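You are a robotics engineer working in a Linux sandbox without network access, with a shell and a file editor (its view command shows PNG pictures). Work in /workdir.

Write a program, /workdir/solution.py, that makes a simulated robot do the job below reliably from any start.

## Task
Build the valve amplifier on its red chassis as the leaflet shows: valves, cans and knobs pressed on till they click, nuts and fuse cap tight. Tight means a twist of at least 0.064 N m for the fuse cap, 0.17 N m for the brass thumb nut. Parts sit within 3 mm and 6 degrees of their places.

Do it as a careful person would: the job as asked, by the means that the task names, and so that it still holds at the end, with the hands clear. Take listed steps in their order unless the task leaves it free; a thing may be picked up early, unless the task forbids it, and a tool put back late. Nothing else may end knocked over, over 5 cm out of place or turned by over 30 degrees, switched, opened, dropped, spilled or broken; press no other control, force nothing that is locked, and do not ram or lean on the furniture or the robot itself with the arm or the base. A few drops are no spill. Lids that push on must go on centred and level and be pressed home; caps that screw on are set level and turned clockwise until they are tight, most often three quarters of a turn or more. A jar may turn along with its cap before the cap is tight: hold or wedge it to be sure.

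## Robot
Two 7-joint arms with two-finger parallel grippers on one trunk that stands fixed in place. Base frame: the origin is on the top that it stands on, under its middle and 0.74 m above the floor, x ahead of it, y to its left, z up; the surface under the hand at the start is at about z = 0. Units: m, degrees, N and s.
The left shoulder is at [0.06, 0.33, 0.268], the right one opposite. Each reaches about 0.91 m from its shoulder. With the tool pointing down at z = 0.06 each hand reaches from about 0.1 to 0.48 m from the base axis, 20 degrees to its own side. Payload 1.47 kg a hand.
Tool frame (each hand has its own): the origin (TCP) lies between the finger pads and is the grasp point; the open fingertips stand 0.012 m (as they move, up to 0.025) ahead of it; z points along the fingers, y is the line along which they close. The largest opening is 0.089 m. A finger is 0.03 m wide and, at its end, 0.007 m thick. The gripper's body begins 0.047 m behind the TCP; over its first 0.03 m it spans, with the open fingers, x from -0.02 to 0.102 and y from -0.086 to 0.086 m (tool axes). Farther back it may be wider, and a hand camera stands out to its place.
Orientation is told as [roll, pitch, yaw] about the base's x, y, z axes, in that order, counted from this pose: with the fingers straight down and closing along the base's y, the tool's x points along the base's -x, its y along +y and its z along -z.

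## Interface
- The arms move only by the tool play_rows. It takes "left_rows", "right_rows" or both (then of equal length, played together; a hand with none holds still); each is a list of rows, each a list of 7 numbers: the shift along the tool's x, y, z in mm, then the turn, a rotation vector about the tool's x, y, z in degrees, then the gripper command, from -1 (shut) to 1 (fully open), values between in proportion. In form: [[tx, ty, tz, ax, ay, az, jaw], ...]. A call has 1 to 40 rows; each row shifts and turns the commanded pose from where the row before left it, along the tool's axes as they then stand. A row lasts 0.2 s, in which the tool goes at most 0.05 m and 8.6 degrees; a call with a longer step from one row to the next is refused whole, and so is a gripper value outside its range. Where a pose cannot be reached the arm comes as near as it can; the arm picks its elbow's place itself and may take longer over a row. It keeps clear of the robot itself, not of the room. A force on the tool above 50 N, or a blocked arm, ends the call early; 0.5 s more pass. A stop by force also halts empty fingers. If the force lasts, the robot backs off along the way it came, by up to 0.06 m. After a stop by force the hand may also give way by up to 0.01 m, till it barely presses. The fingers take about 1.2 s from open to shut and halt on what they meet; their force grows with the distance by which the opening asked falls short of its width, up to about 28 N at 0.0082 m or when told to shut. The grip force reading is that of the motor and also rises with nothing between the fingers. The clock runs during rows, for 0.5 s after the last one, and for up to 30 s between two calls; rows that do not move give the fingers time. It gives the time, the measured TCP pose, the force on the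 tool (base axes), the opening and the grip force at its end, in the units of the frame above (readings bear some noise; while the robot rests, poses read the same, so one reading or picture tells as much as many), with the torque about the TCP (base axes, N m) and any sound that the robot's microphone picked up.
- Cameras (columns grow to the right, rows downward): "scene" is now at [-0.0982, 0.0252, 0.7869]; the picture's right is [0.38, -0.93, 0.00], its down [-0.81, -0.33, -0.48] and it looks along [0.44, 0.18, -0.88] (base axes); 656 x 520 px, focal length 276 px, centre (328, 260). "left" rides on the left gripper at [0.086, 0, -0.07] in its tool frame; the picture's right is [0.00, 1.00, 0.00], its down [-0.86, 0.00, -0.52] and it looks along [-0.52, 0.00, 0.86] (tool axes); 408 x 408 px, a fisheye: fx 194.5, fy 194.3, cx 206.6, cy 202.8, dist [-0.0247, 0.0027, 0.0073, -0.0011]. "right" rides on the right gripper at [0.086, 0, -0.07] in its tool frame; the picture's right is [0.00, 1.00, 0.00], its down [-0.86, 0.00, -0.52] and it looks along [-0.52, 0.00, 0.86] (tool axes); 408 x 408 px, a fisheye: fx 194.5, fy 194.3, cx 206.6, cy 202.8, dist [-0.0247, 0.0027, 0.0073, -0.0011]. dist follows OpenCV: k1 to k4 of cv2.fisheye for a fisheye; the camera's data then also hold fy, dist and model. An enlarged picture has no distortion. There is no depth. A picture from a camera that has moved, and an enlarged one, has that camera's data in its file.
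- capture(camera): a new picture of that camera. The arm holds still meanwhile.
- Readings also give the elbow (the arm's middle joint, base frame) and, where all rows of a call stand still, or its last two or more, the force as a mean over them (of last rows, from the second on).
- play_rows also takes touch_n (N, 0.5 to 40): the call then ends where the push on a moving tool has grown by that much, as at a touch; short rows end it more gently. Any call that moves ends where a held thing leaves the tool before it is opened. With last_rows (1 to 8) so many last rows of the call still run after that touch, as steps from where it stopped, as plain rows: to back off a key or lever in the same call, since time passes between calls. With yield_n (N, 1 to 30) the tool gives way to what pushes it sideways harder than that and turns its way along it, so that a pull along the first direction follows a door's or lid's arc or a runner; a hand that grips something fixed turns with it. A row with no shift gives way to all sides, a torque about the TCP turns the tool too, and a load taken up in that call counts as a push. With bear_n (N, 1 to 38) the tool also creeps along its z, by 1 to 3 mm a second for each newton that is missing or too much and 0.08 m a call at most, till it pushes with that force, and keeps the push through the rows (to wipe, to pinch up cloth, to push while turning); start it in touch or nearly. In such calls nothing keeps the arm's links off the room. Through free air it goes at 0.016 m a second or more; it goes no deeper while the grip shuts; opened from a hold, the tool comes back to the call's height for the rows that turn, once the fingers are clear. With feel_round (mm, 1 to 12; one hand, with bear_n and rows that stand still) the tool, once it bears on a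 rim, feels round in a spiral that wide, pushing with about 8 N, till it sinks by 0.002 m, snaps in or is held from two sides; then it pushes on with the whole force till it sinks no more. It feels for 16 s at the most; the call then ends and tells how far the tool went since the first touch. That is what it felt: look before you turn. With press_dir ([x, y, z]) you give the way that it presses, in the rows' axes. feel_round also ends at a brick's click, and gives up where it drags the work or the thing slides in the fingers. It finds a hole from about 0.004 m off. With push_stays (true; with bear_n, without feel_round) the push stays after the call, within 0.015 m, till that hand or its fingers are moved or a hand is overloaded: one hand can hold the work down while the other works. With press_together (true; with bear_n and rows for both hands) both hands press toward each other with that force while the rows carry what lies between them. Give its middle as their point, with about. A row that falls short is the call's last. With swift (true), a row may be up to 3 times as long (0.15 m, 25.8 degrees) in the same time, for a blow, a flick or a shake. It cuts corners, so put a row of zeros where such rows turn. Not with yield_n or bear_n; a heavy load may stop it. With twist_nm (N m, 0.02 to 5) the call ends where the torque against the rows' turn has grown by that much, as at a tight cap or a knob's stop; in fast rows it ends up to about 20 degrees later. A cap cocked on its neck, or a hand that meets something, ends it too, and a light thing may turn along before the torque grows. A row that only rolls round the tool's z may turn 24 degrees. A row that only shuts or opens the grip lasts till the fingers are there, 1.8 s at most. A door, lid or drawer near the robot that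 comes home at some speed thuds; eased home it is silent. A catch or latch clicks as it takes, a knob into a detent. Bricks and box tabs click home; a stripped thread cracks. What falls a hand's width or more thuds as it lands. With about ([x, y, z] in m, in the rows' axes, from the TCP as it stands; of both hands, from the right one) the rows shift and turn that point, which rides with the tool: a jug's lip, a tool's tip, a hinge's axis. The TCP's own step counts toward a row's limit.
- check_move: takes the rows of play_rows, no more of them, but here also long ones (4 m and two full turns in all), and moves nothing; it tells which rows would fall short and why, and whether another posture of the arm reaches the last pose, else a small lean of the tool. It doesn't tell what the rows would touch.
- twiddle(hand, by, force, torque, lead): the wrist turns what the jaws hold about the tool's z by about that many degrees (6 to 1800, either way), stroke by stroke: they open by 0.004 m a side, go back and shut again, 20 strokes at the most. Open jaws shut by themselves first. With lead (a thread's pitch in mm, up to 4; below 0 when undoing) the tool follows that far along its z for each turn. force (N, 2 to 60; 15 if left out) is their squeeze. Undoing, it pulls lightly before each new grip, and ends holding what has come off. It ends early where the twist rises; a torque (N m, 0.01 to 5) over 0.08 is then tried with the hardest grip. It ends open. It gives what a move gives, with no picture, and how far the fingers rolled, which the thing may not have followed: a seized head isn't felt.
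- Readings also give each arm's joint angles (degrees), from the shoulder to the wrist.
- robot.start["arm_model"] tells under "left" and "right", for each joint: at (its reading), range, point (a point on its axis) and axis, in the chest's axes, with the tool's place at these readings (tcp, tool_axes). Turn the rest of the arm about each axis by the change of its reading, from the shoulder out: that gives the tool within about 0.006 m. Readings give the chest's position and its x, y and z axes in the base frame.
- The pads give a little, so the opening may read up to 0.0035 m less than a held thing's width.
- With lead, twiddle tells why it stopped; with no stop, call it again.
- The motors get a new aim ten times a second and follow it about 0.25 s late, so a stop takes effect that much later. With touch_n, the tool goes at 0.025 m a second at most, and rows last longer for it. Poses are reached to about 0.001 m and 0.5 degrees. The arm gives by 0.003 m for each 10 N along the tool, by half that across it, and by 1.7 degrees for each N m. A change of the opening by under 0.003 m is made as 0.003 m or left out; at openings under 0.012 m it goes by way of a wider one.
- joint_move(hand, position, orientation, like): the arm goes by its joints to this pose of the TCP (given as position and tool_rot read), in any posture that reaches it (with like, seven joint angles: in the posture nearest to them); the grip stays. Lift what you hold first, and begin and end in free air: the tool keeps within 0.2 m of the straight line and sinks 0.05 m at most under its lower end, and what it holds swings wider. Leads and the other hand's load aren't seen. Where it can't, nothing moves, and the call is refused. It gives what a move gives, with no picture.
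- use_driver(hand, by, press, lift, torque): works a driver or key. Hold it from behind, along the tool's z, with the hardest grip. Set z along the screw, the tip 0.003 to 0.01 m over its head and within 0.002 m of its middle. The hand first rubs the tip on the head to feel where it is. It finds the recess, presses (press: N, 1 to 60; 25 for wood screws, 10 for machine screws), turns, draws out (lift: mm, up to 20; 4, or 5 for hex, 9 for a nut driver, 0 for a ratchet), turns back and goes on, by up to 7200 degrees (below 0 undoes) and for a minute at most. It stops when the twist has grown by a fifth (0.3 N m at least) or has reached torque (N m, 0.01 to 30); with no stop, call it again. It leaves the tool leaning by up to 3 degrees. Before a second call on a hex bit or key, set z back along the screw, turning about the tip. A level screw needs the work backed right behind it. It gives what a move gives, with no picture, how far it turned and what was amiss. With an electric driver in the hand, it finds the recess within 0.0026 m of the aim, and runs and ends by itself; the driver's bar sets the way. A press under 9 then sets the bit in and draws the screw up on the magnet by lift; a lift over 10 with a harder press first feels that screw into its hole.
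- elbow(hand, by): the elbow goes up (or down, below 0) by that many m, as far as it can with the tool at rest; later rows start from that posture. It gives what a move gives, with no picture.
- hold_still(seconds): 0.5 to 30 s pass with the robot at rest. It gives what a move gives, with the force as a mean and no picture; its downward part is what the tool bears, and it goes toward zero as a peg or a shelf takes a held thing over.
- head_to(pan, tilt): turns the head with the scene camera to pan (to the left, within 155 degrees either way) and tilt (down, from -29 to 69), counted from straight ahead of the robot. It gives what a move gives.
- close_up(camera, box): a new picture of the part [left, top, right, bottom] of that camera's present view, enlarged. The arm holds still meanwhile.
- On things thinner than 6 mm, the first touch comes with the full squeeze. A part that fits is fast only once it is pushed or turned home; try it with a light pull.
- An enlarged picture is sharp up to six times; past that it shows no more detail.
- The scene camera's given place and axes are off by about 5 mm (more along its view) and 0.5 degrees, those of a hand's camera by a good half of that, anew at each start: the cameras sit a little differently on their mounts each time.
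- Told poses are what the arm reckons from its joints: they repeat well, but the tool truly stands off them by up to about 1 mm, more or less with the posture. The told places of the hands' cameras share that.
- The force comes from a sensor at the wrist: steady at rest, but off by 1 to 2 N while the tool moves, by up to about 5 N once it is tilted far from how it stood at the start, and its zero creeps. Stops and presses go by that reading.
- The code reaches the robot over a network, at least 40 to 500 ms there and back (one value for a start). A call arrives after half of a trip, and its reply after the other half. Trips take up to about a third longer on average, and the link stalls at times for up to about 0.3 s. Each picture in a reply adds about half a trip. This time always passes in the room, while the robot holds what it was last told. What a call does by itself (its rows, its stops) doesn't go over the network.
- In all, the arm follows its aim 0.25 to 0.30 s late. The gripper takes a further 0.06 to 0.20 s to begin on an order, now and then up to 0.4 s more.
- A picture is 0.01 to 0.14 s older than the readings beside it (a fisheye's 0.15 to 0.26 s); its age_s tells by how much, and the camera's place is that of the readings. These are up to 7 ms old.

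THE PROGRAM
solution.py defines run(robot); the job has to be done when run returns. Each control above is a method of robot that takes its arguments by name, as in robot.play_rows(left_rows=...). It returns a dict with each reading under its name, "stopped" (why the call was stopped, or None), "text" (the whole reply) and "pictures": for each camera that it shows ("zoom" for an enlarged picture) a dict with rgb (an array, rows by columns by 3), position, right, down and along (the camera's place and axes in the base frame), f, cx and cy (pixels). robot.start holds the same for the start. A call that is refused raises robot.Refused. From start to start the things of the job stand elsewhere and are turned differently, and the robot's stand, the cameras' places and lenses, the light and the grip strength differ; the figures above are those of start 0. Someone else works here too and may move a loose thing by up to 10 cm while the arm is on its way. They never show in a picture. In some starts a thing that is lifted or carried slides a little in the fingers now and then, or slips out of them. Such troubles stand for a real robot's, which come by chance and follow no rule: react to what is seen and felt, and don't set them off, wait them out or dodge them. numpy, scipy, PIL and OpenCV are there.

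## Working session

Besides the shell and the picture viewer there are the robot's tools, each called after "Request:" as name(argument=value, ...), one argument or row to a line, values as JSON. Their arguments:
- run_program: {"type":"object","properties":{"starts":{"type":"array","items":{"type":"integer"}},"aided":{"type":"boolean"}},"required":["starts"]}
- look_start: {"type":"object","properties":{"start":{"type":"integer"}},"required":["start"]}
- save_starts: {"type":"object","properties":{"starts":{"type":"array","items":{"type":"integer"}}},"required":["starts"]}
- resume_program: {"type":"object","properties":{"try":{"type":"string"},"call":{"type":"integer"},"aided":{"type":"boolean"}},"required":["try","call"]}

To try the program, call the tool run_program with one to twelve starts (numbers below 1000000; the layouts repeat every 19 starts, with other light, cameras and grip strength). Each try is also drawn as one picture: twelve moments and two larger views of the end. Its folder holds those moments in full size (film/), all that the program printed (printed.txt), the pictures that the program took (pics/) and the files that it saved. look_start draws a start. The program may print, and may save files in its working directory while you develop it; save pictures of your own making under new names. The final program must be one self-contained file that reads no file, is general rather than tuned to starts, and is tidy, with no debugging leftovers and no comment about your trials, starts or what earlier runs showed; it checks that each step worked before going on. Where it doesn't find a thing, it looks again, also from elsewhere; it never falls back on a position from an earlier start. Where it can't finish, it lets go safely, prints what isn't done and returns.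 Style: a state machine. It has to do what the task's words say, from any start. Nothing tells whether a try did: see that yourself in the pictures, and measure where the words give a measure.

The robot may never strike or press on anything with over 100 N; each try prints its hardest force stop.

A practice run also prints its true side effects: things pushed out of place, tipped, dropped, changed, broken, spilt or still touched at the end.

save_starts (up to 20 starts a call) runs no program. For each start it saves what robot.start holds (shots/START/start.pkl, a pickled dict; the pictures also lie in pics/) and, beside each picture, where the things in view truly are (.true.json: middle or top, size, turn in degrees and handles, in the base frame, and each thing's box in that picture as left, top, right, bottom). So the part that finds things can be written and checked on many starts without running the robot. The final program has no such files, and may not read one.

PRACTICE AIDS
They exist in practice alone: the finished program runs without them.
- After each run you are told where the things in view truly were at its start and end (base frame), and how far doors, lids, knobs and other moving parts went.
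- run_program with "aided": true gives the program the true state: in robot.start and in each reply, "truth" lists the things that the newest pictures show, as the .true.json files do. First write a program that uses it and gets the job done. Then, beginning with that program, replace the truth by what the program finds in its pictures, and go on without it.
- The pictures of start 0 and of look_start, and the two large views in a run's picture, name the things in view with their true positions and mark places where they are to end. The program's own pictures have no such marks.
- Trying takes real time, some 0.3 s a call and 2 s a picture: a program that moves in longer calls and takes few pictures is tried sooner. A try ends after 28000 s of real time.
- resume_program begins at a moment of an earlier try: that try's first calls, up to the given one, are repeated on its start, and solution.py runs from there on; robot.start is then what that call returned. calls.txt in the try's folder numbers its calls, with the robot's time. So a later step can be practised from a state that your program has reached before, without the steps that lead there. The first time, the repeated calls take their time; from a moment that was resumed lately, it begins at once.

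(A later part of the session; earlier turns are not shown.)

View /workdir/pics/m.png

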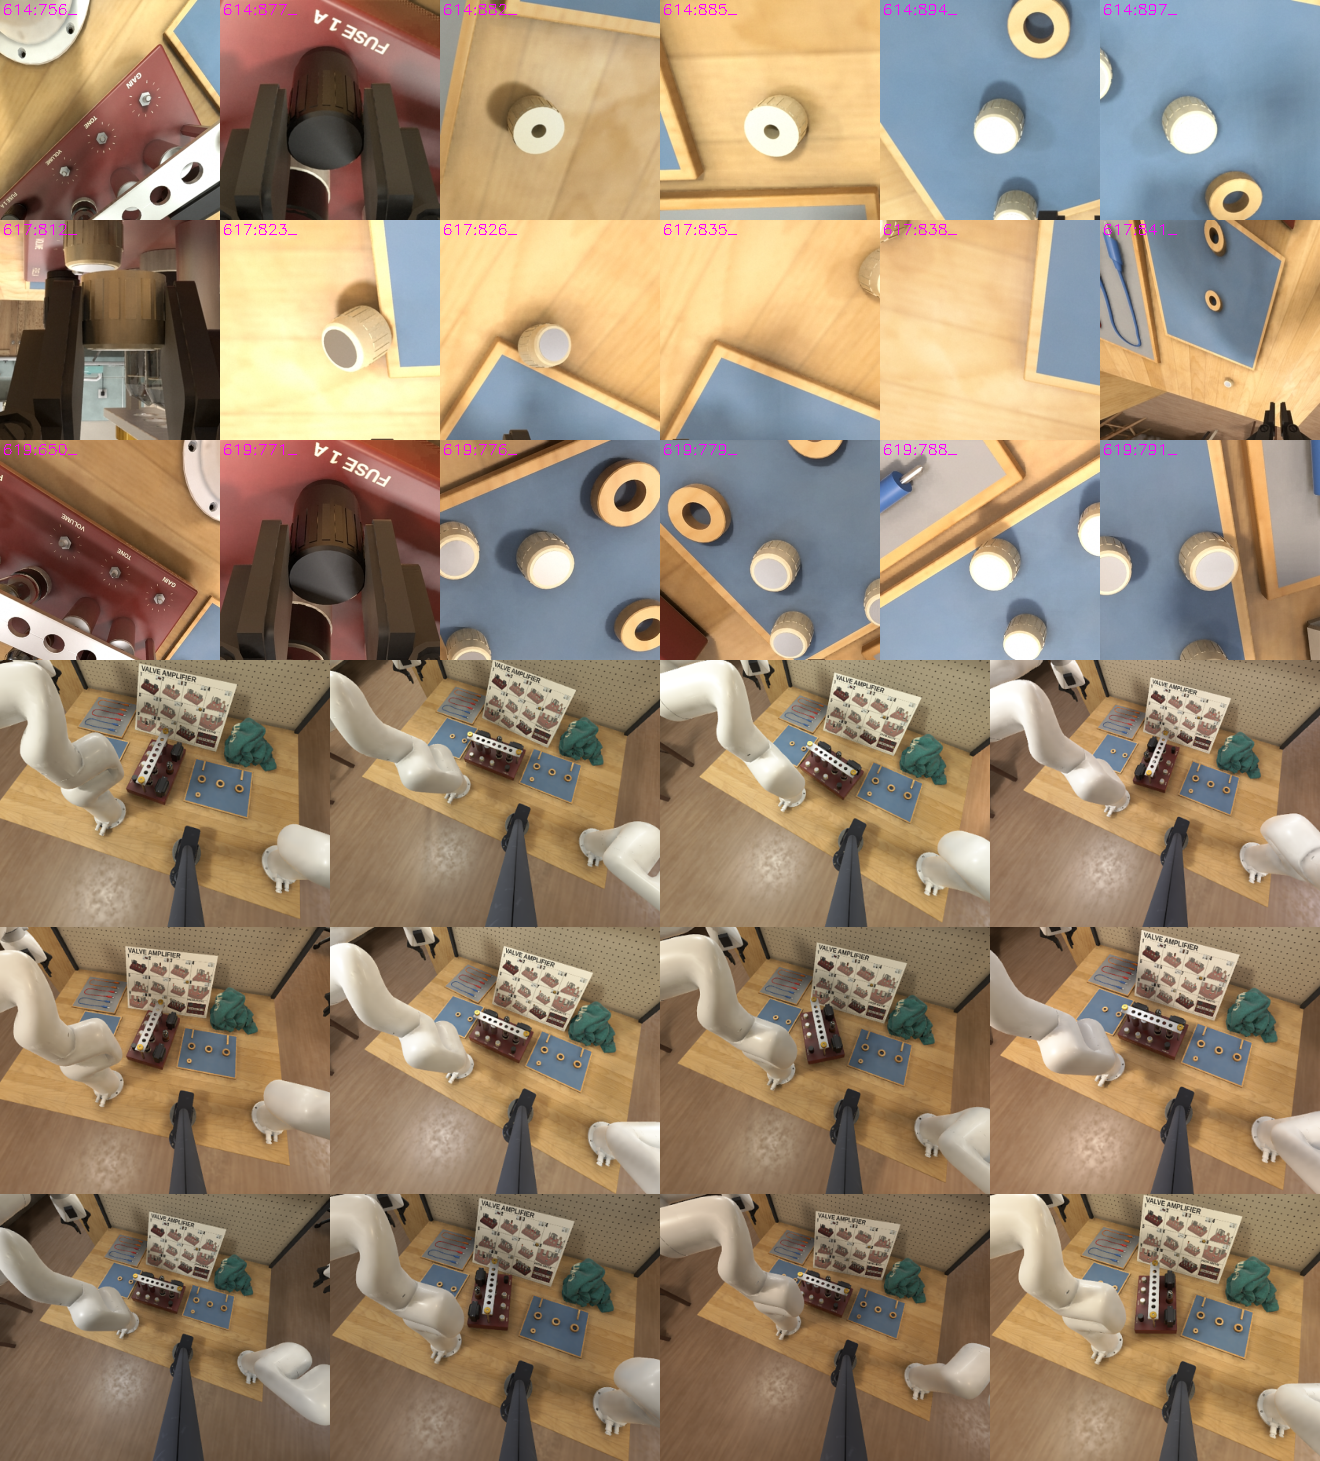

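```bash
cd /workdir; cmp solution.py dev/final_050.py && cmp solution.py runs/050_start620/solution.py && echo same; wc -l solution.py; python3 -m py_compile solution.py && echo compiles; grep -nE "open\(|truth|imwrite|\.save\(|pickle|np\.load" solution.py | head; cat dev/res620.txt; cat dev/mk.sh
```

```text
same
2427 solution.py
compiles

CFG.update(bad=4,tmax=2500,rec=0,steps=[8,9,11],virtual=list(range(12)),start={'stopped': None, 'time': 0.0, 'left_position': [0.1866, 0.7102, 0.2752], 'left_tool_rot': [0.1, 0.2, -0.2], 'left_ft_force': [0.0, 0.0, 0.0], 'left_wrist_torque': [0.0, 0.0, 0.0], 'left_grip_width': 0.0888, 'left_grip_force': 0.1, 'left_joint angles': [-70.9, -14.8, -0.4, 124.6, -0.4, 70.2, 108.6], 'left_elbow': [0.0519, 0.3071, 0.565], 'right_position': [0.462, 0.019, 0.2988], 'right_tool_rot': [0.0, 0.1, 0.0], 'right_ft_force': [0.0, 0.0, 0.0], 'right_wrist_torque': [0.0, 0.0, 0.0], 'right_grip_width': 0.0888, 'right_grip_force': 0.0, 'right_joint angles': [29.9, 10.8, 12.4, 92.3, -2.3, 77.2, -137.4], 'right_elbow': [0.146, -0.2681, 0.5459], 'chest position': [-0.0, -0.0, 0.2679], 'chest axes': [[1.0, -0.0002, 0.0], [0.0002, 1.0, 0.0], [0.0, 0.0, 1.0]], 'head pan, tilt': [23.1, 64.3], 'pictures': {'scene': {'position': [-0.102, 0.0247, 0.7836], 'right': [0.3923, -0.9198, 0.0], 'down': [-0.829, -0.3536, -0.4334], 'along': [0.3986, 0.17, -0.9012], 'f': 246.6, 'cx': 328.0, 'cy': 260.0, 'age_s': 0.035}, 'right': {'position': [0.3755, 0.0199, 0.3684], 'right': [0.0011, 1.0, 0.0003], 'down': [0.856, -0.0011, 0.5169], 'along': [0.5169, -0.0003, -0.856], 'f': 194.5, 'cx': 206.6, 'cy': 202.8, 'fy': 194.3, 'dist': [-0.0247, 0.0027, 0.0073, -0.0011], 'model': 'fisheye', 'age_s': 0.195}, 'left': {'position': [0.1005, 0.7105, 0.3456], 'right': [0.0029, 1.0, 0.003], 'down':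 [0.8575, -0.004, 0.5144], 'along': [0.5144, 0.0011, -0.8575], 'f': 194.5, 'cx': 206.6, 'cy': 202.8, 'fy': 194.3, 'dist': [-0.0247, 0.0027, 0.0073, -0.0011], 'model': 'fisheye', 'age_s': 0.234}}, 'arm_model': {'left': {'at': [-70.95, -14.79, -0.44, 124.55, -0.39, 70.17, 108.59], 'range': [[-175.0, 175.0], [-116.0, 118.0], [-175.0, 175.0], [-3.0, 181.0], [-175.0, 175.0], [-95.0, 178.0], [-175.0, 175.0]], 'point': [[0.06, 0.33, 0.0], [0.06, 0.33, 0.0], [0.0356, 0.2593, 0.2833], [0.0518, 0.3074, 0.2967], [0.1632, 0.6377, 0.2538], [0.1632, 0.6377, 0.2538], [0.1872, 0.7099, 0.1569]], 'axis': [[0.0, 0.0, -1.0], [-0.9452, 0.3264, 0.0], [0.0833, 0.2412, -0.9669], [-0.9476, 0.3194, -0.002], [-0.3012, -0.8916, 0.3382], [-0.9469, 0.3215, 0.0044], [0.0038, -0.0024, 1.0]], 'slides': [False, False, False, False, False, False, False], 'tcp': [0.1867, 0.7102, 0.0071], 'tool_axes': [[-1.0, 0.0028, 0.0038], [0.0028, 1.0, 0.0024], [-0.0038, 0.0024, -1.0]]}, 'right': {'at': [29.91, 10.81, 12.38, 92.27, -2.33, 77.2, -137.38], 'range': [[-175.0, 175.0], [-116.0, 118.0], [-175.0, 175.0], [-3.0, 181.0], [-175.0, 175.0], [-95.0, 178.0], [-175.0, 175.0]], 'point': [[0.06, -0.33, 0.0], [0.06, -0.33, 0.0], [0.1077, -0.3026, 0.2878], [0.1457, -0.2677, 0.2782], [0.4063, -0.0324, 0.2776], [0.4063, -0.0324, 0.2776], [0.4622, 0.0191, 0.1806]], 'axis': [[0.0, 0.0, 1.0], [-0.4986, 0.8668, 0.0], [0.1626, 0.0936, 0.9822], [-0.6696, 0.7416, 0.0402], [0.7176, 0.6601, -0.2221], [-0.6769, 0.7361, 0.0006], [-0.0009, 0.0, -1.0]], 'slides': [False, False, False, False, False, False, False], 'tcp': [0.462, 0.0191, 0.0308], 'tool_axes': [[-1.0, 0.0003, 0.0009], [0.0003, 1.0, 0.0], [-0.0009, 0.0, -1.0]]}}})
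for _p in CFG['start']['pictures'].values():
    for _k in ('position','right','down','along'): _p[_k]=np.array(_p[_k])
def _tt(self):
    hold,start,angle=self.reach_for_turning(); rig,hand,step=self.rig,self.hand,self.planner.step
    need=.17 if step.kind is NUT else .064
    slack=self.twist(hold); rig.grip(hand,0); seen=[]
    for _ in range(12):
        pose=rig.pose(hand); rig.follow(hand,swung(pose,hold.part(*pose).centre,[1.0]*3)); seen.append(round(float(self.twist(hold)-slack),3))
        if seen[-1]>need: break
    print(step.name,'need',need,'twist per degree-step',seen)
    self.hold=hold; self.let_go(); rig.shift(hand,.04*UP)
    return self.step_done()
Job.tighten=_tt
# usage: mk.sh 'CFG.update(...)'  -> dev build;  mk.sh final -> clean build
cd /workdir/dev
if [ "$1" = final ]; then cat src/*.py > ../solution.py; else (cat src/*.py wrap.py; echo "$1") > ../solution.py; fi
python -c "import ast;ast.parse(open('/workdir/solution.py').read())" && wc -l ../solution.py
```

```bash
cd /workdir; grep -n "def tighten" -A48 solution.py; grep -n "def reach_for_turning" -A40 solution.py; grep -n "def twist" -A12 solution.py
```

```text
2339:    def tighten(self):
2340-        """Turns the part clockwise stroke by stroke, bearing lightly on it, till it is felt to stand the twist."""
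2341-        hold, start, angle = self.reach_for_turning()
2342-        rig, hand, step = self.rig, self.hand, self.planner.step
2343-        stiff, tight, total = False, False, 0
2344-        while not tight and total < 3600:
2345-            slack = self.twist(hold)
2346-            rig.grip(hand, 0)
2347-            if not self.grips(hand, hold.width):
2348-                self.bench.fitted.remove(step)
2349-                self.last_seen = rig.pose(hand)[0]
2350-                raise Setback("the part is not in its place")
2351-            if stiff:
2352-                stiff, tight = False, self.winds_up(hold, min(angle, 30), slack + step.twist)
2353-            else:
2354-                angles = np.linspace(0, angle, int(angle / 8.3) + 2)[1:]
2355-                stiff = self.swing(hold.part(*rig.pose(hand)).centre, angles, 4, twist_nm=step.twist)
2356-            if not tight:
2357-                start, turned = self.swing_back(hold, start, 22 if angle > 100 else 8)
2358-                total += max(turned, 10)
2359-        self.hold = hold
2360-        home = tight and self.sits(self.eyes.check_hold(hand, hold), step.seat - step.thread)
2361-        self.let_go()
2362-        rig.shift(hand, 0.04 * UP)
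2363-        if not home:
2364-            raise Setback("the part is not screwed home")
2365-        return self.step_done()
2366-
2367-    def twist(self, hold):
2368-        """The torque that the wrist reads about the axis of a part that is held so."""
2369-        rig, R = self.rig, self.rig.pose(self.hand)[1]
2370-        return (rig.torque(self.hand) @ R - np.cross(hold.centre, rig.force(self.hand) @ R)) @ hold.axis
2371-
2372-    def winds_up(self, hold, angle, twist):
2373-        """Turns on by little steps, for the angle at most. Tells whether the part then stands the twist at rest."""
2374-        for _ in range(int(angle / 1.5)):
2375-            pose = self.rig.pose(self.hand)
2376-            self.rig.follow(self.hand, swung(pose, hold.part(*pose).centre, [1.5] * 3))
2377-            if self.twist(hold) > twist:
2378-                return True
2379-        return False
2380-
2381-    def swing_back(self, hold, start, pace):
2382-        """Opens the fingers and takes them back to the start of a stroke, which is moved along their closing line
2383-        to where the part has drawn them. Gives that start, and the angle of the stroke."""
2384-        rig, hand = self.rig, self.hand
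2385-        p, R = rig.pose(hand)
2386-        start = start[0] + R[:, 1] * ((hold.part(p, R).centre - hold.part(*start).centre) @ R[:, 1]), start[1]
2387-        turned = (bearing(start[1][:, 1]) - bearing(R[:, 1]) + 10) % 360 - 10
2323:    def reach_for_turning(self):
2324-        """Puts open fingers round the part. Gives their hold on it, and where and how long their strokes are."""
2325-        rig = self.rig
2326-        self.eyes.check_chassis(self.hand)
2327-        for hand, hold, start, angle in itertools.islice(self.planner.strokes(), 30):
2328-            centre = hold.part(*start).centre
2329-            self.mover.make_room(hand, centre)
2330-            rig.jaws[hand] = hold.width + RELEASE
2331-            if self.mover.go(hand, lifted(start, 0.025), swung(start, centre, np.linspace(0, angle, 4))):
2332-                self.hand = hand
2333-                self.planner.tried.append(start)
2334-                if self.mover.feel_way(hand, start) > 0.003:
2335-                    raise Setback("the fingers met something on their way to the part")
2336-                return hold, start, angle
2337-        raise Setback("no hand can get at the part to turn it")
2338-
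2339-    def tighten(self):
2340-        """Turns the part clockwise stroke by stroke, bearing lightly on it, till it is felt to stand the twist."""
2341-        hold, start, angle = self.reach_for_turning()
2342-        rig, hand, step = self.rig, self.hand, self.planner.step
2343-        stiff, tight, total = False, False, 0
2344-        while not tight and total < 3600:
2345-            slack = self.twist(hold)
2346-            rig.grip(hand, 0)
2347-            if not self.grips(hand, hold.width):
2348-                self.bench.fitted.remove(step)
2349-                self.last_seen = rig.pose(hand)[0]
2350-                raise Setback("the part is not in its place")
2351-            if stiff:
2352-                stiff, tight = False, self.winds_up(hold, min(angle, 30), slack + step.twist)
2353-            else:
2354-                angles = np.linspace(0, angle, int(angle / 8.3) + 2)[1:]
2355-                stiff = self.swing(hold.part(*rig.pose(hand)).centre, angles, 4, twist_nm=step.twist)
2356-            if not tight:
2357-                start, turned = self.swing_back(hold, start, 22 if angle > 100 else 8)
2358-                total += max(turned, 10)
2359-        self.hold = hold
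2360-        home = tight and self.sits(self.eyes.check_hold(hand, hold), step.seat - step.thread)
2361-        self.let_go()
2362-        rig.shift(hand, 0.04 * UP)
2363-        if not home:
2367:    def twist(self, hold):
2368-        """The torque that the wrist reads about the axis of a part that is held so."""
2369-        rig, R = self.rig, self.rig.pose(self.hand)[1]
2370-        return (rig.torque(self.hand) @ R - np.cross(hold.centre, rig.force(self.hand) @ R)) @ hold.axis
2371-
2372-    def winds_up(self, hold, angle, twist):
2373-        """Turns on by little steps, for the angle at most. Tells whether the part then stands the twist at rest."""
2374-        for _ in range(int(angle / 1.5)):
2375-            pose = self.rig.pose(self.hand)
2376-            self.rig.follow(self.hand, swung(pose, hold.part(*pose).centre, [1.5] * 3))
2377-            if self.twist(hold) > twist:
2378-                return True
2379-        return False
```

```bash
cd /workdir/dev; python3 - <<'E'
s=open('res620.txt').read()
s=s.replace("def _tt(self):\n","def _tt(self):\n    self.hand=self.hand or 'right'\n")
open('res620b.txt','w').write(s)
E
bash mk.sh "$(cat res620b.txt)"; tail -14 ../solution.py | cut -c1-200
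```

```text
2551 ../solution.py
for _p in CFG['start']['pictures'].values():
    for _k in ('position','right','down','along'): _p[_k]=np.array(_p[_k])
def _tt(self):
    self.hand=self.hand or 'right'
    hold,start,angle=self.reach_for_turning(); rig,hand,step=self.rig,self.hand,self.planner.step
    need=.17 if step.kind is NUT else .064
    slack=self.twist(hold); rig.grip(hand,0); seen=[]
    for _ in range(12):
        pose=rig.pose(hand); rig.follow(hand,swung(pose,hold.part(*pose).centre,[1.0]*3)); seen.append(round(float(self.twist(hold)-slack),3))
        if seen[-1]>need: break
    print(step.name,'need',need,'twist per degree-step',seen)
    self.hold=hold; self.let_go(); rig.shift(hand,.04*UP)
    return self.step_done()
Job.tighten=_tt
```

Request:
resume_program(
  try="050_start620",
  call=768,
)

```text
start 620: the program ran to its end; ended at 1347 s after 120 calls; force stops 0; side effects: none; picture: runs/052_start620/film.png
truly, at the start (base frame, m): amplifier chassis middle [0.275, 0.225, 0.077], turned -90.0 degrees; fuse middle [0.23, 0.01, 0.025], turned -90.0 degrees; valve guard middle [0.375, -0.07, 0.02], turned -90.0 degrees; small valve middle [0.346, 0.47, 0.02], turned -36.0 degrees; screening can middle [0.361, 0.392, 0.023], turned -177.0 degrees; power valve middle [0.31, 0.048, 0.024], turned -128.0 degrees; small valve middle [0.246, 0.422, 0.02], turned 46.0 degrees; screening can middle [0.278, 0.596, 0.023], turned 35.0 degrees; power valve middle [0.282, -0.103, 0.025], turned -107.0 degrees; rectifier valve middle [0.1, -0.044, 0.015], turned -10.0 degrees; cream knob middle [0.393, 0.583, 0.019], turned -1.0 degrees; cream knob middle [0.196, 0.587, 0.019], turned -77.0 degrees; cream knob middle [0.294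, 0.541, 0.019], turned 147.0 degrees; fuse cap middle [0.23, -0.045, 0.025], turned -90.0 degrees; brass thumb nut middle [0.254, -0.2, 0.016], turned 58.0 degrees; brass thumb nut middle [0.223, -0.129, 0.016], turned 3.0 degrees
truly, at the end (base frame, m): amplifier chassis middle [0.275, 0.225, 0.077], turned -90.0 degrees; valve guard middle [0.271, 0.224, 0.138], turned 90.0 degrees; small valve middle [0.27, 0.261, 0.075], turned -57.0 degrees; screening can middle [0.27, 0.261, 0.077], turned -70.0 degrees; power valve middle [0.27, 0.147, 0.088], turned 109.0 degrees; small valve middle [0.27, 0.307, 0.075], turned 24.0 degrees; screening can middle [0.27, 0.307, 0.077], turned -61.0 degrees; power valve middle [0.27, 0.201, 0.088], turned 126.0 degrees; rectifier valve middle [0.331, 0.225, 0.082], turned 57.0 degrees; cream knob middle [0.393, 0.583, 0.019], turned -1.0 degrees; cream knob middle [0.196, 0.587, 0.019], turned -77.0 degrees; cream knob middle [0.294, 0.541, 0.019], turned 147.0 degrees; fuse cap middle [0.216, 0.135, 0.066], turned -90.0 degrees; brass thumb nut middle [0.27, 0.344, 0.148], turned 74.0 degrees; brass thumb nut middle [0.27, 0.106, 0.148], turned -48.0 degrees; blue patch lead middle [0.468, 0.593, 0.011]
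first nut need 0.17 twist per degree-step [-0.03, -0.05, 0.0, -0.06, -0.17, 0.01, 0.11, 0.13, 0.05, 0.2]
second nut need 0.17 twist per degree-step [0.24]
fuse cap need 0.064 twist per degree-step [0.12]
The amplifier is built.
end t=1347 calls=120 real=239 cpu=38
```

```bash
cp /workdir/dev/final_050.py /workdir/solution.py; cmp /workdir/solution.py /workdir/runs/050_start620/solution.py && echo restored
```

```text
restored
```

```bash
cd /workdir; cmp solution.py dev/final_050.py && cmp solution.py runs/050_start620/solution.py && echo "same as tested"; python3 -m py_compile solution.py && echo compiles; tail -5 solution.py
```

```text
same as tested
compiles
        return State.DONE


def run(robot):
    Job(robot).run()
```

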